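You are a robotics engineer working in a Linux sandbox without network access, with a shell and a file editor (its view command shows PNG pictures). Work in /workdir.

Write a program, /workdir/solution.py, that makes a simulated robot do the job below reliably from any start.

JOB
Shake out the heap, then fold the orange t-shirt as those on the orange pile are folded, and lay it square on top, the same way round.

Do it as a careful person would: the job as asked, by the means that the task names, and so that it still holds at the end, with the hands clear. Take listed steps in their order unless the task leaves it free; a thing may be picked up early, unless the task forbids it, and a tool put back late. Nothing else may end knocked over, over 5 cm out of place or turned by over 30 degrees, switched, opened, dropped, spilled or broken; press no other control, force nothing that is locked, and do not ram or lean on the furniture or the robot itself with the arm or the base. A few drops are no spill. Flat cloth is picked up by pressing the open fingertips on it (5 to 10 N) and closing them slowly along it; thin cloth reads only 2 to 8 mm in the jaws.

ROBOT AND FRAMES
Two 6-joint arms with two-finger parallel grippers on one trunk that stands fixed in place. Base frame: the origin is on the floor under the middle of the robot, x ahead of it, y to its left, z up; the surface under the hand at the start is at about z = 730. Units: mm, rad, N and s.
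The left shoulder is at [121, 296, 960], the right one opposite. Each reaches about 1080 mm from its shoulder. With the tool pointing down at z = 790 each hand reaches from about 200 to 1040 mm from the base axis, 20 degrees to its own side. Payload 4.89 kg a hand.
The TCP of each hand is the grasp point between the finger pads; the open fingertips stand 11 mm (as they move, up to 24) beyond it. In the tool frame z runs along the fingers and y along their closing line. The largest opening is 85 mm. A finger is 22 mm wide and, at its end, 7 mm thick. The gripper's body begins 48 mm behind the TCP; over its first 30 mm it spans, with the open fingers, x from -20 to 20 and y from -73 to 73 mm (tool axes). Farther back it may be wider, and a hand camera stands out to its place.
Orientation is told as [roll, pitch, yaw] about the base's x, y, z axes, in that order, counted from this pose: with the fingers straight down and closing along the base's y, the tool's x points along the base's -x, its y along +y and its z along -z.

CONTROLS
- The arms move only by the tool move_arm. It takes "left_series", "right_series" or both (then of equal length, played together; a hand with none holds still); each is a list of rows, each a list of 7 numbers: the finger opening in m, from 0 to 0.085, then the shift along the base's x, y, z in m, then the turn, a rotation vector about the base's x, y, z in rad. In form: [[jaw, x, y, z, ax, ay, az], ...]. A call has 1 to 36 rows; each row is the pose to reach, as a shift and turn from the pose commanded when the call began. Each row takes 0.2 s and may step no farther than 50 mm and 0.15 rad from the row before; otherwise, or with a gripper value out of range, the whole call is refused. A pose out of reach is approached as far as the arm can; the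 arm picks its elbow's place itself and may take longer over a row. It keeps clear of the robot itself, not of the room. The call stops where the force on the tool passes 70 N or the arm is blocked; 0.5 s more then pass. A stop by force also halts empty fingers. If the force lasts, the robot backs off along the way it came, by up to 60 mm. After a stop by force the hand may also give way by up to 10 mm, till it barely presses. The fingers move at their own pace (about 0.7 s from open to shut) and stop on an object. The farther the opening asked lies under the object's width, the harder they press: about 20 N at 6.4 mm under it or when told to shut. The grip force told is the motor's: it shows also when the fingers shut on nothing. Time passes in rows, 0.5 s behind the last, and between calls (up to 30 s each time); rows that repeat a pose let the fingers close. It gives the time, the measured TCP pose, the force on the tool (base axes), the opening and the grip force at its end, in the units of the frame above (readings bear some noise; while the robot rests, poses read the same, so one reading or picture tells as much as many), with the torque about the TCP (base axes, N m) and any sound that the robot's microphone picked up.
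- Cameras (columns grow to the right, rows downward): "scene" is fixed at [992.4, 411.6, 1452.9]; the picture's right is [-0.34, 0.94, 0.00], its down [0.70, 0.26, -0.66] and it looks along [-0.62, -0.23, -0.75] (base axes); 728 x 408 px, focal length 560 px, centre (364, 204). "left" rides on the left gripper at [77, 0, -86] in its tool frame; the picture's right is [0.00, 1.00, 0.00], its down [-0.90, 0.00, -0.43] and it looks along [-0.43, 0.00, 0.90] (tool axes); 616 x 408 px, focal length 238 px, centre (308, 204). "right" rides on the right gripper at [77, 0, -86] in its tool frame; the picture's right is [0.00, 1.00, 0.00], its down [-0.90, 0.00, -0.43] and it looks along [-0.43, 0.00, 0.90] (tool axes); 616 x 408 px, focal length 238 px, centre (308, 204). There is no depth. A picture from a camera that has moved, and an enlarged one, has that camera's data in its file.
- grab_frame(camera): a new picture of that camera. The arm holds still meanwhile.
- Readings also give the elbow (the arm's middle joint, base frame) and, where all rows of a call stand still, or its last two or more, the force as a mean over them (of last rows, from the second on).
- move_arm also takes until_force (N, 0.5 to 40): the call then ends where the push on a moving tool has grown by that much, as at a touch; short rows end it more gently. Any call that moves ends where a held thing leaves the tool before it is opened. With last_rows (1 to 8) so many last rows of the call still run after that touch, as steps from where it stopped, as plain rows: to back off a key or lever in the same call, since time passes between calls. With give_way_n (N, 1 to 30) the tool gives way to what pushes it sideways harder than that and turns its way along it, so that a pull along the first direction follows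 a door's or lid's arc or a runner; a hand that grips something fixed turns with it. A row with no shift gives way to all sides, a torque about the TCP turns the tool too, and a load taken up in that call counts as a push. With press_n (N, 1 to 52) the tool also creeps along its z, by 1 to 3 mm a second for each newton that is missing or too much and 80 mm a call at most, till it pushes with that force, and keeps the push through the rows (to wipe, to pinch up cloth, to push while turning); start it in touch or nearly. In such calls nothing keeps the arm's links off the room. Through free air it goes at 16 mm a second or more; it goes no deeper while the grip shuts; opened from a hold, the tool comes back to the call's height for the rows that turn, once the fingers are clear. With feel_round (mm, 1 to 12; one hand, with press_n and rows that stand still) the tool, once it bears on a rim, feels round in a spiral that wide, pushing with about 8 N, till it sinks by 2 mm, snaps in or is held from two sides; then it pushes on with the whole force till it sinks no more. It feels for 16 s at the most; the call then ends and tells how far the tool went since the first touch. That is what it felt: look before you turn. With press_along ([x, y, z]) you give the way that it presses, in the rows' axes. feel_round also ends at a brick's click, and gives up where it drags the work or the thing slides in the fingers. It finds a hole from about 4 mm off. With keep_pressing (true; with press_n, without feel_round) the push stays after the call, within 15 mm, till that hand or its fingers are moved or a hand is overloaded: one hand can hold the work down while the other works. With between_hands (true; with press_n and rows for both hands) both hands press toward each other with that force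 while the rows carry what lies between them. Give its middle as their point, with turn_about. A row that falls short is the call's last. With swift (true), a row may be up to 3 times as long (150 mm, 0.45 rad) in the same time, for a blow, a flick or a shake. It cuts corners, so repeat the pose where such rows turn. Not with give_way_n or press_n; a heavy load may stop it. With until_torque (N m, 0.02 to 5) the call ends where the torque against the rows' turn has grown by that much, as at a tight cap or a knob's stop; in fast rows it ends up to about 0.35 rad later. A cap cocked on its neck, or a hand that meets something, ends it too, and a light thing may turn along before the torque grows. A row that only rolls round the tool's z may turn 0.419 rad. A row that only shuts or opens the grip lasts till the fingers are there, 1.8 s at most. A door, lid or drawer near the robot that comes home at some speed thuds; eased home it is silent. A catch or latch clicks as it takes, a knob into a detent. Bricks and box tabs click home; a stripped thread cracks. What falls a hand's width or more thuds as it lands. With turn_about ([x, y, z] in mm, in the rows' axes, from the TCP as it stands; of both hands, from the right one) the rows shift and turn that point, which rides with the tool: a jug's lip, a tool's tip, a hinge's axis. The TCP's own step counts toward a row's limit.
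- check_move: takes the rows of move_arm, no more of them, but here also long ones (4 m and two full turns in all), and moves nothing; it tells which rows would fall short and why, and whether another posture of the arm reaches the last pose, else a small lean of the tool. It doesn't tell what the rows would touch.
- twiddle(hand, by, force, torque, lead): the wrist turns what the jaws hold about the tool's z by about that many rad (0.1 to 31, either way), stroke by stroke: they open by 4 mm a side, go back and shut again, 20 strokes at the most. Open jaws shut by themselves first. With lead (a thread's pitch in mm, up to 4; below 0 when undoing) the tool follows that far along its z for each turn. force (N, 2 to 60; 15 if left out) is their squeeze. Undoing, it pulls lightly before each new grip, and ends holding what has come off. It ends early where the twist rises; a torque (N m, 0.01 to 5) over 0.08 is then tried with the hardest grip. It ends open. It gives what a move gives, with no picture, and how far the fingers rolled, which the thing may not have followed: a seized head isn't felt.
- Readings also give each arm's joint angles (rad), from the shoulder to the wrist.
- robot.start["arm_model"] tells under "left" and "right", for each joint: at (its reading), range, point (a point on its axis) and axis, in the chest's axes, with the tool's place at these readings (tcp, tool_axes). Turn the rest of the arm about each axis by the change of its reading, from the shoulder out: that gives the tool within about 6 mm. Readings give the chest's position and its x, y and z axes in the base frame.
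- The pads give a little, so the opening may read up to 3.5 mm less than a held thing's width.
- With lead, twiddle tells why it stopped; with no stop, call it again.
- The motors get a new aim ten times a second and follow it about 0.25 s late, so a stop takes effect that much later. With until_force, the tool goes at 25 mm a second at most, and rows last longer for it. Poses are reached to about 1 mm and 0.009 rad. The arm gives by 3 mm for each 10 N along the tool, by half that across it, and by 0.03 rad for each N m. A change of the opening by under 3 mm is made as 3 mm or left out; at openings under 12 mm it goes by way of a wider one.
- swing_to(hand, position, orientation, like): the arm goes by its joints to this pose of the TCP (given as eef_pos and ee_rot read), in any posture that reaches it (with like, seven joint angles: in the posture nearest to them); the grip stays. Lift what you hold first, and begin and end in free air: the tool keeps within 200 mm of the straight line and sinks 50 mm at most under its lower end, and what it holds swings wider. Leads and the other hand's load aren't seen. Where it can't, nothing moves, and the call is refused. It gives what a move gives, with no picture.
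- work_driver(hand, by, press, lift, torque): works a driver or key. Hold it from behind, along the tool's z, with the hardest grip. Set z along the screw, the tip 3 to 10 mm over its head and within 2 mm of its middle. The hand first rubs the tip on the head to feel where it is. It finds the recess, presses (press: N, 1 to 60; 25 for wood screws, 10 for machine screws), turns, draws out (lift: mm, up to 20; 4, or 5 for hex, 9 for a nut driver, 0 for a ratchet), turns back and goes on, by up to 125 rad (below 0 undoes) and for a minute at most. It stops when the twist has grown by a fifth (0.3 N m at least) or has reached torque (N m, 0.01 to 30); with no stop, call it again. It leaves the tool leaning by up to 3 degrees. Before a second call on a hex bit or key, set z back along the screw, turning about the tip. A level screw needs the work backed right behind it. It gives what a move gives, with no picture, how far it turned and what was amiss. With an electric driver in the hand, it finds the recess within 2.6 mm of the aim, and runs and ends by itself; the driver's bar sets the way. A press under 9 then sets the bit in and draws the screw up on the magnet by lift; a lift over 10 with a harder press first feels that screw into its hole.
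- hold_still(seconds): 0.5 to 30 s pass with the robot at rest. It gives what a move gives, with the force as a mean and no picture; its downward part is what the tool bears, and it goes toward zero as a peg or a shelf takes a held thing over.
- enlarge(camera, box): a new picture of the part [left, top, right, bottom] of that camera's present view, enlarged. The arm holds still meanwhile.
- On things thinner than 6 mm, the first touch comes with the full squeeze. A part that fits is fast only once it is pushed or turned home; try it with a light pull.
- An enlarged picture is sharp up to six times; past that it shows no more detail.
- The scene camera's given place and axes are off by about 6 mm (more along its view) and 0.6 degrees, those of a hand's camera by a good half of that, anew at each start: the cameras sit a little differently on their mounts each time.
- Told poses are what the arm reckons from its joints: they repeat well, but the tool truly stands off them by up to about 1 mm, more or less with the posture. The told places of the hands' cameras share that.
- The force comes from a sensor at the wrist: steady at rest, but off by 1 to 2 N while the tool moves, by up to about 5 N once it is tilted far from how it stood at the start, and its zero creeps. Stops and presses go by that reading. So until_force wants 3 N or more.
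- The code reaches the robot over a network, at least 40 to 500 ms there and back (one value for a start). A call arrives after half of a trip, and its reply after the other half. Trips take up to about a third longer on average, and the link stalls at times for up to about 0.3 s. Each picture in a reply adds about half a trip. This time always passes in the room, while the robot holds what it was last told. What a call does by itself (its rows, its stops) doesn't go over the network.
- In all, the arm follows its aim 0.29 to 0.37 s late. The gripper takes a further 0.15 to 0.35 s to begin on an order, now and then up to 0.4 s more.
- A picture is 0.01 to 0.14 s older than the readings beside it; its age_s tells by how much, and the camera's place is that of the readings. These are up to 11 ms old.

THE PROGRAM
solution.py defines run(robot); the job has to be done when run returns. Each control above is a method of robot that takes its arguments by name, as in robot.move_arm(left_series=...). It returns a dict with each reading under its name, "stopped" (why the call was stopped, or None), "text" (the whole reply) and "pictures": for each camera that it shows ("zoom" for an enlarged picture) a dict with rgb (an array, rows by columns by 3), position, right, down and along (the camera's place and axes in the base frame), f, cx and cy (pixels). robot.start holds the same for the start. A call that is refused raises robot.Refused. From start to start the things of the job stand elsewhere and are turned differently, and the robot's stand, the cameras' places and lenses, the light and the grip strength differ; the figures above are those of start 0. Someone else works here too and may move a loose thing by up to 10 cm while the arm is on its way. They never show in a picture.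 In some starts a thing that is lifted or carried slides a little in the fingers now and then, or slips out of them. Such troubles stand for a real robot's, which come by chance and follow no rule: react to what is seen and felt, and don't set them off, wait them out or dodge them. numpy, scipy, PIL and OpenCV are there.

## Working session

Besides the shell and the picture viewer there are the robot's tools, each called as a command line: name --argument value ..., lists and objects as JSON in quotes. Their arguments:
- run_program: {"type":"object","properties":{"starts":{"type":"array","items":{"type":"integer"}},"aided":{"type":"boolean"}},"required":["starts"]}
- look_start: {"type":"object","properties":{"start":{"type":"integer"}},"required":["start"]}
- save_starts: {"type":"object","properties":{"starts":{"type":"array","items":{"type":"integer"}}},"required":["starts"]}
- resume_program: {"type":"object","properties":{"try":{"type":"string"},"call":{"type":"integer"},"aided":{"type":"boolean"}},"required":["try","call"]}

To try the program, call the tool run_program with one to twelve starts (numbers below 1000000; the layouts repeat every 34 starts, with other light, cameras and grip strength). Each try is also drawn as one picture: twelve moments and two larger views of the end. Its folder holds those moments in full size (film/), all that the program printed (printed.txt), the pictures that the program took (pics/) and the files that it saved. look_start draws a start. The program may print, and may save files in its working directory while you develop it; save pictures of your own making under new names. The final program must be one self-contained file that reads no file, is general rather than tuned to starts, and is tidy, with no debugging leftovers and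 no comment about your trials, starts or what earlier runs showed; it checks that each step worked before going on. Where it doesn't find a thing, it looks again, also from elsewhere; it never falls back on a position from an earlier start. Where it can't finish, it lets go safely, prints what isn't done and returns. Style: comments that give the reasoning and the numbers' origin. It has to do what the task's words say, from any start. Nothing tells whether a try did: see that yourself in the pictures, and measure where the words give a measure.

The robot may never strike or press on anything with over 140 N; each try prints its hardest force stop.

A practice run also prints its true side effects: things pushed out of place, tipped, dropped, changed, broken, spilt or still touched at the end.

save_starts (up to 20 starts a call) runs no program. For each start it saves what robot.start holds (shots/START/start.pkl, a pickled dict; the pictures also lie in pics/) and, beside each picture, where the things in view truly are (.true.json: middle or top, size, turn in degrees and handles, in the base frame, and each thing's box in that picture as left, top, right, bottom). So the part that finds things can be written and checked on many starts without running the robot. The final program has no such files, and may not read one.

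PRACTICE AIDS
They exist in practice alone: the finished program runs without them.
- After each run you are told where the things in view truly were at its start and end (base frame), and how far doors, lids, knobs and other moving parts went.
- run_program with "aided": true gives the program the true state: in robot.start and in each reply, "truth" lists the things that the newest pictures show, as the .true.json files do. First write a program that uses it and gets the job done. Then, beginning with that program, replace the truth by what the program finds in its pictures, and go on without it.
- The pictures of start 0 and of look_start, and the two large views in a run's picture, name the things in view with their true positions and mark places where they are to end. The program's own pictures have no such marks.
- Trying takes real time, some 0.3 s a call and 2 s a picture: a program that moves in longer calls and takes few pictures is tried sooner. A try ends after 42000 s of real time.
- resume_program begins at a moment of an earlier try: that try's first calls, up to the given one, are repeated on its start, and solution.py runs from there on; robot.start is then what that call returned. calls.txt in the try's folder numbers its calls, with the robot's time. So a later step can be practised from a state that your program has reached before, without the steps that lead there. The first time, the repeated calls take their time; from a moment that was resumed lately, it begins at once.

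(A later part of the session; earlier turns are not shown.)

```bash
cd /workdir; ls; ls runs; cat dev/base.py
```

```text
dev
pics
runs
shots
solution.py
start0
view
003_start0
004_start1
004_start11
004_start12
004_start13
004_start17
004_start2
004_start25
004_start28
004_start32
004_start33
004_start6
004_start7
005_start0
005_start1
005_start10
005_start3
005_start5
005_start8
006_start0
006_start1
006_start10
006_start3
006_start8
006_start9
007_start0
008_start1
008_start10
008_start3
008_start9
009_start0
009_start10
009_start23
009_start25
009_start3
009_start9
syn
import heapq
import math
import pickle
import time
from collections import namedtuple

import cv2
import numpy as np
from scipy import ndimage
from scipy.spatial.transform import Rotation

HANDS = ("left", "right")
TABLE_Z = 730.0
UP = np.array([0.0, 0.0, 1.0])


def log(*a):
    with open("log.txt", "a") as f:
        print(*a, file=f)


def unit(v):
    v = np.asarray(v, float)
    return v / max(np.linalg.norm(v), 1e-9)


def wrap(angle, period=2 * math.pi):
    return (angle + period / 2) % period - period / 2


def heading(v):
    return math.atan2(v[1], v[0])


def direction(angle):
    return np.array([math.cos(angle), math.sin(angle)])


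def across(v):
    return np.array([-v[1], v[0]])


def above(xy, height):
    return np.array([xy[0], xy[1], TABLE_Z + height])


# ---------------------------------------------------------------- the arms' shape

SHOULDER = {"left": np.array([60.0, 420.0, 960.0]), "right": np.array([60.0, -420.0, 960.0])}
TIP = 24.0
Pose = namedtuple("Pose", "tip rot jaw", defaults=(None, None, None))


def tool(yaw, tilt=0.0):
    return Rotation.from_euler("yz", [-tilt, yaw])


def tipped(rot, toward, angle):
    """rot, leant so that the fingers point more toward that level direction"""
    return Rotation.from_rotvec(angle * np.array([toward[1], -toward[0], 0.0])) * rot


class Arm:
    RADII = np.array([60, 60, 50, 55, 38, 40, 40, 40, 40, 20, 12, 20.0])
    GAPS = np.array([40, 40, 40, 48, 40, 40, 12, 12, 12, 12, 12, 12.0])

    def __init__(self, hand, tip, rot):
        ahead, closing, back = rot.as_matrix().T
        side = 1 if hand == "left" else -1
        shoulder = SHOULDER[hand]
        wrist = tip + (242 + TIP) * back
        out = wrist - shoulder
        radius = max(math.hypot(out[0], out[1]), 135.0)
        self.heading = heading(out) + side * math.asin(134 / radius)
        self.roll = wrap(heading(closing) - math.pi / 2 - self.heading)
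        forward = np.array([*direction(self.heading), 0.0])
        inward = side * np.array([forward[1], -forward[0], 0.0])
        offset = unit(np.cross(side * inward, back))
        knuckle = wrist + 100 * offset
        level, rise = (knuckle - shoulder) @ forward, knuckle[2] - shoulder[2]
        span = math.hypot(level, rise)
        self.slack = min(817 - span, radius - 175)
        pitch = math.atan2(rise, level) + math.acos(min(1.0, (425 ** 2 + span ** 2 - 392 ** 2) / (2 * 425 * span)))
        elbow = shoulder + 425 * (math.cos(pitch) * forward + math.sin(pitch) * UP)
        camera = tip - 77 * ahead + (86 + TIP) * back
        self.links = np.array([
            (shoulder - 100 * UP, shoulder + 20 * UP), (shoulder + 38 * inward, shoulder + 158 * inward),
            (shoulder + 138 * inward, elbow + 138 * inward), (elbow + 27 * inward, elbow + 147 * inward),
            (elbow + 7 * inward, knuckle - 127 * inward), (knuckle - 147 * inward, knuckle - 7 * inward),
            (knuckle + 10 * offset, knuckle - 110 * offset), (wrist + 20 * back, wrist - 100 * back),
            (wrist - 100 * back, tip + 124 * back), (tip + 99 * back - 35 * closing, tip + 99 * back + 35 * closing),
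            (tip + 74 * back, tip + 14 * back), (camera, camera)])

    def gaps(self, other):
        points = self.links[:, :1] + np.linspace(0, 1, 12)[:, None] * (self.links[:, 1:] - self.links[:, :1])
        along = other.links[:, 1] - other.links[:, 0]
        apart = points[:, :, None] - other.links[:, 0]
        share = np.clip((apart * along).sum(-1) / np.maximum((along * along).sum(-1), 1e-9), 0, 1)
        return np.linalg.norm(apart - share[..., None] * along, axis=-1).min(1) - self.RADII[:, None] - self.RADII

    def is_possible(self):
        return self.slack > 15 and abs(self.roll) < 2.8 and self.gaps(self)[:3, 5:].min() > 45

    def clearance(self, other):
        return (self.gaps(other) - np.maximum.outer(self.GAPS, self.GAPS)).min()


def within_reach(hand, tip, rot):
    out = (tip - SHOULDER[hand])[:2]
    far = np.linalg.norm(out) > 400
    for angle in np.arange(0, 1.2, 0.03):
        leant = tipped(rot, unit(out), angle if far else -angle)
        arm = Arm(hand, tip, leant)
        if arm.slack > 22 and (far or arm.gaps(arm)[:3, 5:].min() > 45):
            return leant
    return rot


def choose_grips(routes, closings, turn=0.0, slew=0.8, spare=0.0):
    """routes: hand -> places of the fingertips; returns hand -> (yaw, tilt) or None"""
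    options = {}
    for hand, route in routes.items():
        options[hand] = sorted(
            (2 * abs(off) + tilt ** 2 * 2.5 + 0.5 * abs(tilt) + 0.05 * abs(yaw), yaw, tilt)
            for off in np.arange(-slew, slew + 0.01, 0.2) for tilt in np.arange(-0.7, 0.71, 0.1)
            for yaw in (wrap(closings[hand] + off + math.pi / 2), wrap(closings[hand] + off - math.pi / 2)))
    usable = {}
    for hand, route in routes.items():
        usable[hand] = []
        for cost, yaw, tilt in options[hand]:
            arms = []
            for tip in route:
                arms.append(Arm(hand, tip, tool(yaw, tilt)))
                if not arms[-1].is_possible():
                    break
            else:
                if abs(arms[0].roll + turn) < 2.6:
                    usable[hand].append((cost, yaw, tilt, arms))
            if len(usable[hand]) >= (40 if len(routes) > 1 else 1):
                break
    if len(routes) == 1:
        return {hand: found[0][1:3] for hand, found in usable.items() if found} or None
    pairs = sorted(((a, b) for a in usable["left"] for b in usable["right"]), key=lambda pair: pair[0][0] + pair[1][0])
    for a, b in pairs:
        if all(one.clearance(other) > spare for one, other in zip(a[3], b[3])):
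            return {"left": a[1:3], "right": b[1:3]}
    return None


# ---------------------------------------------------------------- moving

class Hands:
    def __init__(self, robot):
        self.robot = robot
        self.reply = robot.start
        self.pose = {h: self.measured(h)._replace(jaw=min(85.0, self.reply[h + "_opening"]) if self.reply[h + "_finger_force"] < 5 else 0.0) for h in HANDS}
        self.n = 0

    def measured(self, hand):
        rot = Rotation.from_euler("xyz", self.reply[hand + "_ee_rot"])
        return Pose(np.array(self.reply[hand + "_eef_pos"]) - TIP * rot.apply(UP), rot)

    def play(self, rows, **options):
        for first in range(0, len(rows), 36):
            chunk = rows[first:first + 36]
            series = {}
            for hand in chunk[0]:
                now = self.pose[hand]
                series[hand + "_series"] = [
                    [float(v) for v in (p.jaw / 1000, *(p.tip + TIP * p.rot.apply(UP) - now.tip - TIP * now.rot.apply(UP)) / 1000, *(p.rot * now.rot.inv()).as_rotvec())]
                    for p in (row[hand] for row in chunk)]
            t, c = time.time(), self.reply["clock"]
            self.reply = self.robot.move_arm(**series, **options)
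            self.n += 1
            arrived = not self.reply["stopped"]
            for hand, aim in chunk[-1].items():
                got = self.measured(hand)._replace(jaw=aim.jaw)
                off = np.linalg.norm(got.tip - aim.tip) > 8
                free = self.reply["stopped"] or "press_n" in options
                if off and not free:
                    log("   SHORT", hand, aim.tip.round(), got.tip.round(), self.reply["text"][-300:].replace("\n", "; "))
                    arrived = False
                self.pose[hand] = got if off or free else aim
            log("call", self.n, "t=%.1f dt=%.1f real %.0f" % (self.reply["clock"], self.reply["clock"] - c, time.time() - t), (self.reply["stopped"] or "")[:90], *["%s %s o=%.1f F=%s" % (h[0], self.measured(h).tip.round(1).tolist(), self.reply[h + "_opening"], self.reply[h + "_contact_force"]) for h in chunk[0]])
            if not arrived:
                return False
        return True

    def move(self, *steps, pace=45.0, **options):
        hands = [h for h in HANDS if any(h in step for step in steps)]
        swift = max([pace] + [step.get("pace", 0) for step in steps]) > 45
        last = {h: self.pose[h] for h in hands}
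        rows = []
        for step in steps:
            aim = {h: Pose(*(old if new is None else new for new, old in zip(step.get(h, Pose()), last[h]))) for h in hands}
            turns = {h: (aim[h].rot * last[h].rot.inv()).as_rotvec() for h in hands}
            count = max(1, *(math.ceil(max(np.linalg.norm(aim[h].tip - last[h].tip) / step.get("pace", pace), np.linalg.norm(turns[h]) / (0.35 if swift else 0.14)) - 1e-6) for h in hands))
            for share in np.arange(1, count + 1) / count:
                rows.append({h: Pose(last[h].tip + share * (aim[h].tip - last[h].tip), Rotation.from_rotvec(share * turns[h]) * last[h].rot, last[h].jaw + share * (aim[h].jaw - last[h].jaw)) for h in hands})
            last = aim
        legal, before = [], {h: self.pose[h] for h in hands}
        for row in rows:
            row = {h: p._replace(rot=within_reach(h, p.tip, p.rot)) if p.tip[2] > TABLE_Z + 45 or p.jaw < 1 else p for h, p in row.items()}
            turns = {h: (row[h].rot * before[h].rot.inv()).as_rotvec() for h in hands}
            count = max(math.ceil(np.linalg.norm(turns[h]) / (0.41 if swift else 0.148) + 1e-9) for h in hands)
            for share in np.arange(1, count + 1) / count:
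                legal.append({h: Pose(before[h].tip + share * (row[h].tip - before[h].tip), Rotation.from_rotvec(share * turns[h]) * before[h].rot, row[h].jaw) for h in hands})
            before = row
        return self.play(legal, **(dict(options, swift=True) if swift else options))

    def half_way(self, hand, tip, rot):
        """the hand's pose half way there, turning by the side on which the wrist has no stop"""
        now = self.pose[hand]
        start, end = Arm(hand, now.tip, now.rot), Arm(hand, tip, rot)
        return Pose((now.tip + tip) / 2, tool((start.heading + start.roll + end.heading + end.roll) / 2))

    def rise(self):
        return {h: Pose(p.tip + 70 * UP) for h, p in self.pose.items() if p.tip[2] < TABLE_Z + 90}

    def pinch(self, spots, grips, jaw=40.0, clear=10.0, mode=0):
        rots = {h: tool(*grips[h]) for h in spots}
        def at(height):
            return {h: Pose(above(spots[h], height + 11 * abs(math.sin(grips[h][1]))), rots[h], jaw) for h in spots}
        high = at(130)
        self.move(self.rise(), {h: self.half_way(h, high[h].tip, rots[h]) for h in spots}, high, at(clear + 22), at(clear), pace=120)
        def still(jaws, up=0.0):
            return [{h: self.pose[h]._replace(jaw=j, tip=self.pose[h].tip + up * UP) for h in spots} for j in jaws]
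        if mode == 0:
            self.play(still([jaw] * 4 + [0.0]), press_n=7)
        elif mode == 1:
            self.play(still([jaw] * 4), press_n=7)
            self.play(still([0.0]))
        else:
            self.play(still([jaw] * 4 + [jaw / 2, 0.0]), press_n=7)

    def picture(self, camera, name=None, box=None):
        reply = self.robot.grab_frame(camera=camera) if box is None else self.robot.enlarge(camera=camera, box=box)
        self.n += 1
        pic = reply["pictures"][camera if box is None else "zoom"]
        pic["truth"] = reply.get("truth")
        if name:
            pickle.dump(pic, open(name + ".pkl", "wb"))
        log("snap", self.n, name, [(x["own_corners"], x["neck"], x["lies_open"], x["top_z"]) for x in (pic["truth"] or []) if x["name"] == "orange t-shirt"])
        return pic


# ---------------------------------------------------------------- seeing

X0, X1, Y0, Y1, RES = 150.0, 1100.0, -320.0, 1060.0, 2.0
GRID = np.stack(np.meshgrid(np.arange(X0, X1, RES), np.arange(Y0, Y1, RES), indexing="ij"), -1)


def project(pic, points):
    d = np.asarray(points, float) - pic["position"]
    depth = d @ pic["along"]
    return np.stack([pic["cx"] + pic["f"] * (d @ pic["right"]) / depth - 0.5, pic["cy"] + pic["f"] * (d @ pic["down"]) / depth - 0.5], -1)


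def top_view(pic, z, image=None):
    uv = project(pic, np.dstack([GRID, np.full(GRID.shape[:2], z)])).astype(np.float32)
    return cv2.remap(pic["rgb"] if image is None else image, uv[..., 0], uv[..., 1], cv2.INTER_LINEAR)


def is_orange(rgb):
    r, g, b = cv2.split(cv2.GaussianBlur(rgb, (0, 0), 0.8).astype(np.float32))
    return (r > 28) & (r - b > 0.42 * r) & (g - b > 0.10 * (r - b)) & (r - g > 0.2 * (r - b))
```

```bash
cd /workdir; cat dev/e7.py; cat runs/009_start3/calls.txt | head -50
```

```text
def shirt_points(cam, S, z=734):
    m = top_view(cam, z, is_orange(cam["rgb"]).astype(np.uint8) * 255) > 127
    x, y = GRID[..., 0], GRID[..., 1]
    m &= (x > S["x0"] + 5) & (x < S["x0"] + 790) & (y > S["e"] - 150) & (y < S["e"] + 600)
    A = S["axis"]
    k = (cam["position"][2] - z) / (cam["position"][2] - 772)
    for c, s in ((S["c"], 1.0), (cam["position"][:2] + k * (S["c"] - cam["position"][:2]), k)):
        m &= ~((abs((GRID - c) @ across(A)) < 110 * s) & (abs((GRID - c) @ A) < 135 * s))
    m = ndimage.binary_opening(m, iterations=1)
    lab, n = ndimage.label(m)
    return GRID[ndimage.binary_fill_holes(lab == 1 + np.argmax(ndimage.sum(m, lab, range(1, n + 1))))]

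def tee(cam):
    return [t for t in cam["truth"] if t["name"] == "orange t-shirt"][0]

def setup(robot):
    T = robot.start["truth"]
    top = max([t for t in T if t["name"].startswith("folded")], key=lambda t: t["centre"][2])
    a = math.radians(top["yaw"] + 90)
    x0 = 220 if top["centre"][0] < 610 else 270 if top["centre"][0] < 650 else 320
    return dict(c=np.array(top["centre"][:2]), axis=direction(a), x0=x0, e=top["centre"][1] + 8 + 95 * math.cos(a) + 115 * abs(math.sin(a)))

def look(b, S, name, y=400):
    x0, e = S["x0"], S["e"]
    aim = {"left": Pose(np.array([x0 + 330, e + y + 23, 1208]), tool(math.pi / 2, -0.44), 85), "right": Pose(np.array([x0 + 130, e - 300, 976]), tool(0.5), 40)}
    b.move(b.rise(), {h: b.half_way(h, p.tip, p.rot) for h, p in aim.items()}, aim, pace=130)
    return b.picture("left", name, [115, 0, 501, 256])

def line(grips, mid, angle, turn, gap, height, trail=None):
    """both hands on a level line; angle points from the right hand to the left"""
    out = {}
    for h, sg in (("left", 1), ("right", -1)):
        rot = tool(grips[h][0] + turn)
        out[h] = Pose(above(mid + sg * gap / 2 * direction(angle), height), rot if trail is None else tipped(rot, unit(trail), np.linalg.norm(trail)))
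    return out

def crease(b, S, V, cam):
    t, P = tee(cam), shirt_points(cam, S)
    hem = np.array(t["own_corners"])[:2, :2].mean(0)
    u = unit(np.array(t["neck"][:2]) - hem)
    v = across(u) * (-1 if across(u)[1] > 0 else 1)      # to the table's right
    U, W = (P - hem) @ u, (P - hem) @ v
    body = W[(U > 30) & (U < 200)]
    w0 = (np.percentile(body, 1) + np.percentile(body, 99)) / 2 + V["v0"]
    sel = abs(W - w0) < 4
    spots = {"left": hem + v * w0 + u * (U[sel].max() - 13), "right": hem + v * w0 + u * (U[sel].min() + 8)}
    angle = heading(u)
    turn = wrap(math.pi / 2 - angle)
    grips = choose_grips({h: [above(p, 0)] for h, p in spots.items()}, {h: heading(v) for h in HANDS}, turn)
    log("crease", spots, grips, "length", U.max() - U.min())
    b.pinch(spots, grips, V["cjaw"], mode=V["mode"])
    gap, mid0 = np.linalg.norm(spots["left"] - spots["right"]), (spots["left"] + spots["right"]) / 2
    sg = 1 if u[0] < 0 else -1
    xc = 570 if sg > 0 else 520
    end = np.array([xc + sg * (V["v0"] - 20), S["e"] + 30 + gap / 2])
    start = end - [sg * 355, 0]
    mid1 = np.array([np.clip(start[0], 430, 650), end[1]])
    steps = [{h: Pose(above(spots[h], 30)) for h in HANDS}, {h: Pose(above(spots[h] - 30 * v, 200)) for h in HANDS}]
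    for f in (0.25, 0.5, 0.75, 1):
        steps.append(line(grips, mid0 + f * (mid1 - mid0), angle + f * turn, f * turn, gap, 300 + 100 * min(1, 2 * f)))
    def at(mid, height, trail=None):
        return line(grips, mid, math.pi / 2, turn, gap, height, trail)
    for k in range(V["shakes"]):
        steps += [{}, dict(at(mid1, 330), pace=100), dict(at(mid1, 400), pace=100)]
    b.move(*steps, at(start, 360), {}, {}, pace=80)
    b.picture("scene", "crease_hs")
    back = np.array([-sg * V["trail"], 0])
    b.move(at(start + [sg * 10, 0], 325), at(end - [sg * 30, 0], 30, back), dict(at(end, 14, back), pace=20), pace=50)
    b.move({h: Pose(jaw=30) for h in HANDS})
    b.move(at(end + [sg * 30, 0], 16, back), at(end + [sg * 50, 0], 60, back), pace=25)
    return sg

def arcs(b, spots, ends, closing, k, land, jaw, clear, mode, lead=None):
    routes = {h: [above(spots[h], 0), above((spots[h] + ends[h]) / 2, 80), above(ends[h], land)] for h in spots}
    grips = choose_grips(routes, {h: closing for h in spots})
    log("arcs", spots, ends, grips)
    b.pinch(spots, grips, jaw, clear, mode)
    steps, begin, h0 = [], spots, 2
    if lead is not None:
        begin, h0 = {h: p + lead for h, p in spots.items()}, 65
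        steps += [{h: Pose(above(spots[h] + 0.1 * lead, 60)) for h in spots}, {h: Pose(above(begin[h], 65)) for h in spots}]
    n = max(7, int(max(np.linalg.norm(ends[h] - begin[h]) for h in spots) / 28))
    for t in np.linspace(0, math.pi, n + 1)[1:]:
        steps.append({h: Pose(above(begin[h] + (ends[h] - begin[h]) * (1 - math.cos(t)) / 2, h0 + (land - h0) * t / math.pi + k * np.linalg.norm(ends[h] - begin[h]) / 2 * math.sin(t))) for h in spots})
    b.move(*steps, {})
    b.move({h: Pose(jaw=30) for h in spots})

def side_fold(b, S, V, cam, sg):
    t, P = tee(cam), shirt_points(cam, S)
    # the creased edge: a line through its outermost points
    ys = np.arange(P[:, 1].min() + 50, P[:, 1].max() - 60, 10)
    xs = [sg * (sg * P[abs(P[:, 1] - y) < 3, 0]).max() for y in ys]
    slope, icpt = np.polyfit(ys, xs, 1)
    u = unit([slope, 1])
    v = -sg * np.array([u[1], -u[0]])
    o = np.array([icpt + slope * ys[0], ys[0]])
    U, W = (P - o) @ u, (P - o) @ v
    corner = P[np.argmax(np.where(U < U.min() + 100, W - U, -1e9))]
    sl = (U > U.min() + 200)
    tip = P[np.argmax(np.where(sl, W + 0.2 * U, -1e9))]
    low = P[np.argmax(np.where(sl & (W > (corner - o) @ v + 25), 0.3 * W - U, -1e9))]
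    log("side: corner", (corner - o) @ v, "tip", (tip - o) @ v, "low", (low - o) @ v, "length", U.max() - U.min(), "edge rms", np.std(xs - np.polyval([slope, icpt], ys)))
    spots = {"right": corner + 9 * u - 8 * v, "left": tip + V["cuff"] * (low - tip) - 10 * v}
    ends = {h: p - 2 * v * ((p - o) @ v - 182 - 6) for h, p in spots.items()}
    arcs(b, spots, ends, heading(v), 0.8, 14, 36, 10, V["mode"])

def frame(P):
    (cx, cy), (w, h), a = cv2.minAreaRect(P.astype(np.float32))
    u = direction(math.radians(a))
    u = u if abs(u[1]) > abs(u[0]) else across(u)
    u = u * np.sign(u[1])
    return np.array([cx, cy]), u, np.array([u[1], -u[0]])

def half_fold(b, S, V, cam):
    P = shirt_points(cam, S, 740)
    o, u, v = frame(P)
    U, W = (P - o) @ u, (P - o) @ v
    L = U.max() - U.min()
    near = W[U < U.min() + 40]
    lo, hi = np.percentile(near, 1), np.percentile(near, 99)
    log("strip", L, W.max() - W.min(), "hem width", hi - lo)
    ws = {"left": hi - 24, "right": lo + 24} if V["half"] == 2 else {"left": (lo + hi) / 2}
    spots = {h: o + v * w + u * (U[abs(W - w) < 6].min() + 5) for h, w in ws.items()}
    fold_u = U.max() - 222
    ends = {h: o + v * ws[h] + u * (2 * fold_u - (p - o) @ u - 20 - 10) for h, p in spots.items()}
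    lead = None
    if V["half"] == 2:
        drag = max(ends["right"][1] - 470, 0)
        if drag > 0:
            lead = -u * max(drag - 19, 0)
            ends = {h: p + lead - 19 * u for h, p in ends.items()}
    arcs(b, spots, ends, heading(u), 0.55, 24, 36, 18, V["mode"], lead)

def carry(b, S, V, cam):
    P = shirt_points(cam, S, 745)
    o, u, v = frame(P)
    U, W = (P - o) @ u, (P - o) @ v
    L, width = U.max() - U.min(), W.max() - W.min()
    log("pack", L, width)
    ws = {"left": width / 2 - 26, "right": 26 - width / 2} if V["carry"] == 2 else {"left": 0.0}
    spots = {h: o + v * w + u * (U[abs(W - w) < 6].min() + 8) for h, w in ws.items()}
    A = S["axis"]
    turn = wrap(heading(A) - heading(-u))
    grips = choose_grips({h: [above(p, 0)] for h, p in spots.items()}, {h: heading(u) for h in spots}, turn, 0.0, 5)
    log("carry", spots, grips, turn)
    b.pinch(spots, grips, 44, 26, V["mode"])
    mid0 = sum(spots.values()) / len(spots)
    hang = L - 25
    def at(mid, f, height, trail=0.0):
        out = {}
        for h in spots:
            spin = Rotation.from_euler("z", f * turn)
            rot = spin * tool(*grips[h]) if len(spots) == 1 else tipped(tool(grips[h][0] + f * turn), spin.apply([*v, 0])[:2], -0.3 * np.sign(ws[h]))
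            out[h] = Pose(above(mid + spin.apply([*(spots[h] - mid0), 0])[:2], height), tipped(rot, A, trail))
        return out
    begin, end = S["c"] + A * (L / 2 + 25), S["c"] - A * (L / 2 - 22)
    lift = mid0 + u * hang * 0.7
    if len(spots) == 2:
        lift = mid0 + u * hang * 0.4
    trail = V["ctrail"]
    b.move(at(mid0 + 10 * u, 0, 50), at(lift, 0, hang + 30), at((lift + begin) / 2 - [60, 0], 0.5, 42 + hang + 40), at(begin - [40, 0], 1, 42 + hang + 40, trail), at(begin, 1, 42 + hang + 30, trail), {}, {}, pace=40)
    b.picture("scene", "carry_hs")
    b.move(at(begin, 1, 42 + hang - 15, trail), at(begin - 35 * A, 1, 42 + hang - 20, trail), at(end + 25 * A, 1, 42 + 30, trail), dict(at(end, 1, 42 + 18, trail), pace=15), {}, pace=30)
    b.move({h: Pose(jaw=36) for h in spots})
    b.move(at(end - 30 * A, 1, 42 + 22, trail), at(end - 60 * A, 1, 42 + 80, trail), pace=25)

def final(b, S, name):
    aim = {"left": Pose(np.array([*(S["c"] + [110, 0]), 1040]), tool(0, -0.44), 85), "right": Pose(np.array([S["x0"] + 60, S["e"] - 450, 976]), tool(0.5), 40)}
    b.move(b.rise(), {"right": aim["right"]}, aim, pace=130)
    return b.picture("left", name)

def run(robot):
    b = Hands(robot)
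    S = setup(robot)
    V = VARIANTS[tuple(S["c"])]
    log(S, V)
    cam = look(b, S, "flat")
    sg = crease(b, S, V, cam)
    side_fold(b, S, V, look(b, S, "creased"), sg)
    half_fold(b, S, V, look(b, S, "strip"))
    carry(b, S, V, look(b, S, "pack"))
    final(b, S, "final")

VARIANTS = {
    (589, 0): dict(v0=90, cjaw=36, shakes=1, trail=0.4, cuff=0.3, half=2, carry=1, ctrail=0.4, mode=0),
    (579, -14): dict(v0=90, cjaw=44, shakes=0, trail=0.4, cuff=0.1, half=2, carry=2, ctrail=0.4, mode=1),
    (588, -11): dict(v0=90, cjaw=36, shakes=1, trail=0.4, cuff=0.5, half=1, carry=1, ctrail=0.4, mode=1),
}
1 1.9 s move_arm
2 1.9 s grab_frame
3 2.0 s enlarge
4 4.2 s move_arm
5 7.3 s move_arm
6 15.0 s move_arm
7 16.8 s move_arm
8 16.9 s grab_frame
9 17.0 s enlarge
10 19.8 s move_arm
11 27.3 s move_arm
12 30.3 s move_arm
13 33.0 s move_arm
14 35.7 s move_arm
15 35.8 s grab_frame
16 39.5 s move_arm
17 42.0 s move_arm
18 42.1 s grab_frame
19 42.2 s enlarge
20 44.9 s move_arm
21 52.2 s move_arm
22 55.1 s move_arm
23 57.8 s move_arm
24 61.0 s move_arm
25 61.0 s grab_frame
26 65.2 s move_arm
27 67.4 s move_arm
28 67.5 s grab_frame
29 67.6 s enlarge
30 70.7 s move_arm
31 74.6 s move_arm
32 77.4 s move_arm
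33 80.1 s move_arm
34 83.5 s move_arm
35 83.5 s grab_frame
36 88.3 s move_arm
37 90.8 s move_arm
38 90.8 s grab_frame
39 90.9 s enlarge
40 93.6 s move_arm
41 97.7 s move_arm
42 100.4 s move_arm
43 101.8 s move_arm
44 102.7 s move_arm
45 104.8 s move_arm
46 112.0 s move_arm
47 114.1 s move_arm
48 115.5 s move_arm
49 117.4 s move_arm
50 117.5 s grab_frame
```

resume_program --try "009_start3" --call 29 --aided true

```text
start 3: the program ran to its end; ended at 150 s after 32 calls; force stops 0; side effects: none; picture: runs/010_start3/film.png
truly, at the start (base frame, mm): orange t-shirt middle [660.0, 418.0, 764.0], its own corners (two of the hem, then the upper outer ends) [[590.0, 410.0, 732.0], [647.0, 421.0, 731.0], [694.0, 321.0, 731.0], [608.0, 494.0, 731.0]], the middle of its top edge [750.0, 395.0, 732.0], 20% lying open; folded orange t-shirt middle [589.0, 0.0, 761.0], turned -89.0 degrees; round brush middle [467.0, 785.0, 781.0], turned -102.0 degrees; folded orange t-shirt middle [599.0, 4.0, 740.0], turned -92.0 degrees; rod oil bottle middle [477.0, 834.0, 786.0], turned -102.0 degrees; sheet cleaner bottle middle [489.0, 887.0, 789.0], turned -102.0 degrees; caddy middle [483.0, 862.0, 746.0], turned -102.0 degrees; glue stick middle [499.0, 938.0, 778.0], turned -102.0 degrees; tray middle [690.0, 890.0, 745.0], turned -90.0 degrees; towel middle [720.0, 895.0, 753.0], its own corners [[709.0, 906.0, 735.0], [659.0, 794.0, 739.0], [746.0, 815.0, 735.0], [771.0, 1014.0, 735.0]], 27% lying open
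truly, at the end (base frame, mm): orange t-shirt middle [614.0, -10.0, 788.0], its own corners (two of the hem, then the upper outer ends) [[690.0, 38.0, 773.0], [608.0, -31.0, 776.0], [707.0, 9.0, 768.0], [713.0, -42.0, 775.0]], the middle of its top edge [719.0, 3.0, 770.0], 25% lying open; folded orange t-shirt middle [589.0, 0.0, 761.0], turned -89.0 degrees; folded orange t-shirt middle [599.0, 4.0, 740.0], turned -92.0 degrees
```

resume_program --try "009_start9" --call 29 --aided true

```text
start 9: the program ran to its end; ended at 162 s after 36 calls; force stops 0; side effects: none; picture: runs/011_start9/film.png
truly, at the start (base frame, mm): orange t-shirt middle [660.0, 418.0, 764.0], its own corners (two of the hem, then the upper outer ends) [[590.0, 410.0, 732.0], [647.0, 421.0, 731.0], [694.0, 321.0, 731.0], [608.0, 494.0, 731.0]], the middle of its top edge [750.0, 395.0, 732.0], 20% lying open; folded orange t-shirt middle [579.0, -14.0, 761.0], turned -81.0 degrees; folded orange t-shirt middle [590.0, -2.0, 740.0], turned -84.0 degrees; round brush middle [403.0, 780.0, 781.0], turned -98.0 degrees; rod oil bottle middle [410.0, 829.0, 786.0], turned -98.0 degrees; sheet cleaner bottle middle [418.0, 883.0, 789.0], turned -98.0 degrees; caddy middle [415.0, 857.0, 746.0], turned -98.0 degrees
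truly, at the end (base frame, mm): orange t-shirt middle [532.0, 35.0, 778.0], its own corners (two of the hem, then the upper outer ends) [[540.0, 74.0, 771.0], [473.0, 45.0, 806.0], [726.0, 47.0, 769.0], [574.0, 22.0, 772.0]], the middle of its top edge [627.0, 127.0, 738.0], 29% lying open; folded orange t-shirt middle [579.0, -14.0, 761.0], turned -81.0 degrees; folded orange t-shirt middle [590.0, -2.0, 740.0], turned -84.0 degrees
```

```bash
cd /workdir; ls runs | tail -12
```

```text
008_start10
008_start3
008_start9
009_start0
009_start10
009_start23
009_start25
009_start3
009_start9
010_start3
011_start9
syn
```

```bash
cd /workdir; cat runs/010_start3/log.txt; ls runs/010_start3 runs/010_start3/*/
```

```text
{'c': array([589.,   0.]), 'axis': array([0.9998477 , 0.01745241]), 'x0': 220, 'e': 104.99255778014476} {'v0': 90, 'cjaw': 36, 'shakes': 1, 'trail': 0.4, 'cuff': 0.3, 'half': 2, 'carry': 1, 'ctrail': 0.4, 'mode': 0}
call 1 t=69.6 dt=2.0 real 5  l [549.6, 528.4, 1208.5] o=84.7 F=[-1.0, -0.3, 0.1] r [350.7, -195.3, 976.1] o=40.5 F=[0.1, 0.1, -0.1]
snap 2 flat [([[784.0, 205.0, 734.0], [783.0, 512.0, 741.0], [472.0, 527.0, 731.0], [462.0, 214.0, 731.0]], [366.0, 361.0, 732.0], 0.92, 758.0)]
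crease {'left': array([386.98093333, 276.77694376]), 'right': array([780.01436825, 274.42345014])} {'left': (np.float64(-0.005987952383913253), np.float64(-1.1102230246251565e-16)), 'right': (np.float64(-0.005987952383913253), np.float64(0.5999999999999999))} length 433.1778627060898
call 3 t=72.5 dt=2.9 real 11  l [386.2, 277.8, 740.4] o=36.5 F=[-0.4, -0.5, 0.6] r [780.6, 273.9, 746.8] o=36.5 F=[0.7, -0.1, 0.9]
call 4 t=79.1 dt=6.6 real 147  l [387.3, 277.5, 731.9] o=4.0 F=[-0.5, -0.3, 6.6] r [789.1, 275.0, 738.3] o=3.2 F=[-1.4, -0.2, 7.6]
call 5 t=83.8 dt=4.7 real 106  l [284.5, 527.9, 1087.8] o=3.6 F=[0.3, -0.3, 0.2] r [284.6, 134.0, 1085.3] o=3.2 F=[0.0, 0.2, -0.3]
snap 6 crease_hs [([[269.0, 128.0, 1035.0], [333.0, 134.0, 865.0], [360.0, 459.0, 777.0], [277.0, 470.0, 945.0]], [290.0, 549.0, 1012.0], 0.21, 1102.0)]
call 7 t=87.1 dt=3.3 real 65  l [639.4, 527.6, 741.6] o=3.6 F=[-0.6, -0.1, 0.8] r [639.8, 134.1, 739.3] o=2.9 F=[-1.1, 0.0, -0.2]
call 8 t=88.6 dt=1.5 real 25  l [639.3, 527.9, 741.6] o=29.6 F=[-0.6, -0.4, 0.8] r [639.7, 134.2, 739.2] o=30.0 F=[-1.0, -0.2, -0.1]
call 9 t=90.3 dt=1.7 real 10  l [689.4, 528.2, 787.6] o=29.6 F=[-0.3, -0.1, -0.2] r [689.7, 134.0, 785.3] o=30.0 F=[-0.4, 0.0, -0.6]
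call 10 t=94.0 dt=3.7 real 7  l [549.3, 528.2, 1205.8] o=85.1 F=[-0.8, -0.4, 0.5] r [350.0, -196.0, 971.5] o=40.9 F=[-0.4, -0.1, -0.4]
snap 11 creased [([[579.0, 131.0, 738.0], [421.0, 132.0, 732.0], [326.0, 464.0, 732.0], [494.0, 472.0, 743.0]], [565.0, 552.0, 732.0], 0.72, 751.0)]
side: corner 229.23907579418844 tip 327.5598322590567 low 277.9722538029721 length 438.3236057216606 edge rms 1.5857568723507935
arcs {'right': array([427.95357112, 137.04105671]), 'left': array([344.99986754, 430.05146991])} {'right': array([494.43084215, 137.38321914]), 'left': array([574.36394682, 431.23202031])} {'left': (np.float64(-1.5656493134229734), np.float64(-1.1102230246251565e-16)), 'right': (np.float64(-1.5656493134229734), np.float64(-1.1102230246251565e-16))}
call 12 t=97.7 dt=3.7 real 11  l [343.9, 430.3, 737.9] o=36.5 F=[0.0, 0.0, 0.3] r [427.0, 136.5, 735.8] o=36.5 F=[-0.4, 0.4, 0.1]
call 13 t=104.2 dt=6.5 real 146  r [429.2, 136.4, 732.5] o=3.2 F=[0.7, -0.1, 6.4] l [345.4, 430.3, 732.1] o=4.0 F=[1.2, 0.1, 6.7]
call 14 t=106.8 dt=2.6 real 56  l [573.1, 430.9, 741.6] o=4.0 F=[0.1, -0.1, 1.0] r [493.2, 137.2, 740.6] o=3.2 F=[-0.4, 0.4, 1.0]
call 15 t=108.3 dt=1.5 real 35  l [573.0, 430.9, 741.8] o=30.0 F=[-0.1, -0.1, 0.4] r [493.2, 137.3, 740.7] o=30.0 F=[-0.4, 0.3, 0.0]
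call 16 t=111.3 dt=3.0 real 26  l [548.4, 527.6, 1205.9] o=85.1 F=[-1.1, 0.3, 0.2] r [348.3, -194.8, 972.6] o=40.5 F=[0.2, 0.0, -0.2]
snap 17 strip [([[568.0, 129.0, 740.0], [497.0, 135.0, 743.0], [573.0, 451.0, 762.0], [488.0, 466.0, 746.0]], [553.0, 550.0, 732.0], 0.5, 766.0)]
strip 434.74494821104827 182.7348485182648 hem width 178.33553591470556
arcs {'left': array([611.96166618, 130.94523996]), 'right': array([481.68420494, 134.83734005])} {'left': array([621.68384568, 466.35970882]), 'right': array([491.39966927, 470.02013626])} {'left': (np.float64(-0.028977456346988895), np.float64(-1.1102230246251565e-16)), 'right': (np.float64(0.371022543653011), np.float64(0.4999999999999998))}
call 18 t=114.4 dt=3.1 real 12  l [610.2, 130.3, 746.3] o=35.9 F=[-0.4, -0.4, 0.7] r [480.6, 134.5, 750.6] o=35.9 F=[-0.2, 0.3, 0.2]
call 19 t=118.3 dt=3.9 real 115  l [610.7, 130.6, 734.1] o=1.5 F=[-1.3, 0.5, 7.0] r [487.4, 137.4, 738.1] o=1.5 F=[-1.3, -0.9, 6.4]
call 20 t=122.5 dt=4.2 real 96  l [621.5, 466.6, 751.7] o=1.5 F=[-0.3, -0.6, 0.5] r [491.4, 469.7, 752.2] o=1.5 F=[0.1, -0.3, 0.9]
call 21 t=124.0 dt=1.5 real 33  l [621.5, 466.4, 751.4] o=29.6 F=[-0.3, 0.2, 0.6] r [491.5, 469.7, 752.1] o=29.6 F=[0.3, 0.0, 0.7]
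call 22 t=126.3 dt=2.3 real 26  l [549.3, 527.8, 1205.0] o=85.1 F=[-1.0, -0.1, 0.3] r [349.9, -193.7, 973.8] o=39.5 F=[-0.7, 0.0, -0.1]
snap 23 pack [([[573.0, 464.0, 746.0], [503.0, 461.0, 747.0], [581.0, 421.0, 750.0], [492.0, 434.0, 741.0]], [561.0, 515.0, 732.0], 0.28, 778.0)]
pack 243.64345521773572 184.47254187747384
carry {'left': array([551.57876788, 289.86132847])} {'left': (np.float64(-0.025311082474276603), np.float64(-1.1102230246251565e-16))} 1.6135607017891171
call 24 t=129.1 dt=2.8 real 10  l [551.4, 289.6, 754.1] o=43.5 F=[-0.2, -0.4, 0.9]
call 25 t=134.0 dt=4.9 real 95  l [551.9, 290.2, 738.2] o=3.2 F=[0.3, 0.1, 5.6]
call 26 t=140.1 dt=6.1 real 113  l [735.7, 2.5, 1018.6] o=3.2 F=[-0.7, -0.3, -1.0]
snap 27 carry_hs [([[699.0, 40.0, 802.0], [671.0, -36.0, 832.0], [701.0, 13.0, 805.0], [745.0, -33.0, 788.0]], [724.0, 11.0, 772.0], 0.11, 1030.0)]
call 28 t=144.1 dt=4.0 real 74  l [489.0, -1.8, 788.0] o=3.2 F=[0.7, -0.6, 0.4]
call 29 t=145.7 dt=1.6 real 27  l [489.0, -1.8, 788.0] o=35.9 F=[-0.6, -0.3, -0.2]
call 30 t=147.4 dt=1.7 real 19  l [428.9, -2.8, 849.9] o=35.9 F=[-0.7, -0.4, -0.1]
call 31 t=150.1 dt=2.7 real 5  l [698.6, 0.1, 1037.7] o=85.1 F=[-0.8, 0.6, 0.8] r [280.7, -345.5, 973.8] o=39.5 F=[-0.4, 0.2, -0.4]
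snap 32 final [([[690.0, 38.0, 773.0], [608.0, -31.0, 776.0], [707.0, 9.0, 768.0], [713.0, -42.0, 775.0]], [719.0, 3.0, 770.0], 0.25, 818.0)]
runs/010_start3:
calls.txt
carry_hs.pkl
crease_hs.pkl
creased.pkl
film
film.png
final.pkl
flat.pkl
log.txt
pack.pkl
pics
printed.txt
solution.py
strip.pkl

runs/010_start3/film/:
00_0s.png
01_15s.png
02_33s.png
03_45s.png
04_58s.png
05_73s.png
06_84s.png
07_98s.png
08_111s.png
09_126s.png
10_140s.png
11_150s.png

runs/010_start3/pics/:
039_zoom.json
039_zoom.png
041_zoom.json
041_zoom.png
047_scene.json
047_scene.png
053_zoom.json
053_zoom.png
062_zoom.json
062_zoom.png
070_zoom.json
070_zoom.png
075_scene.json
075_scene.png
081_left.json
081_left.png
```

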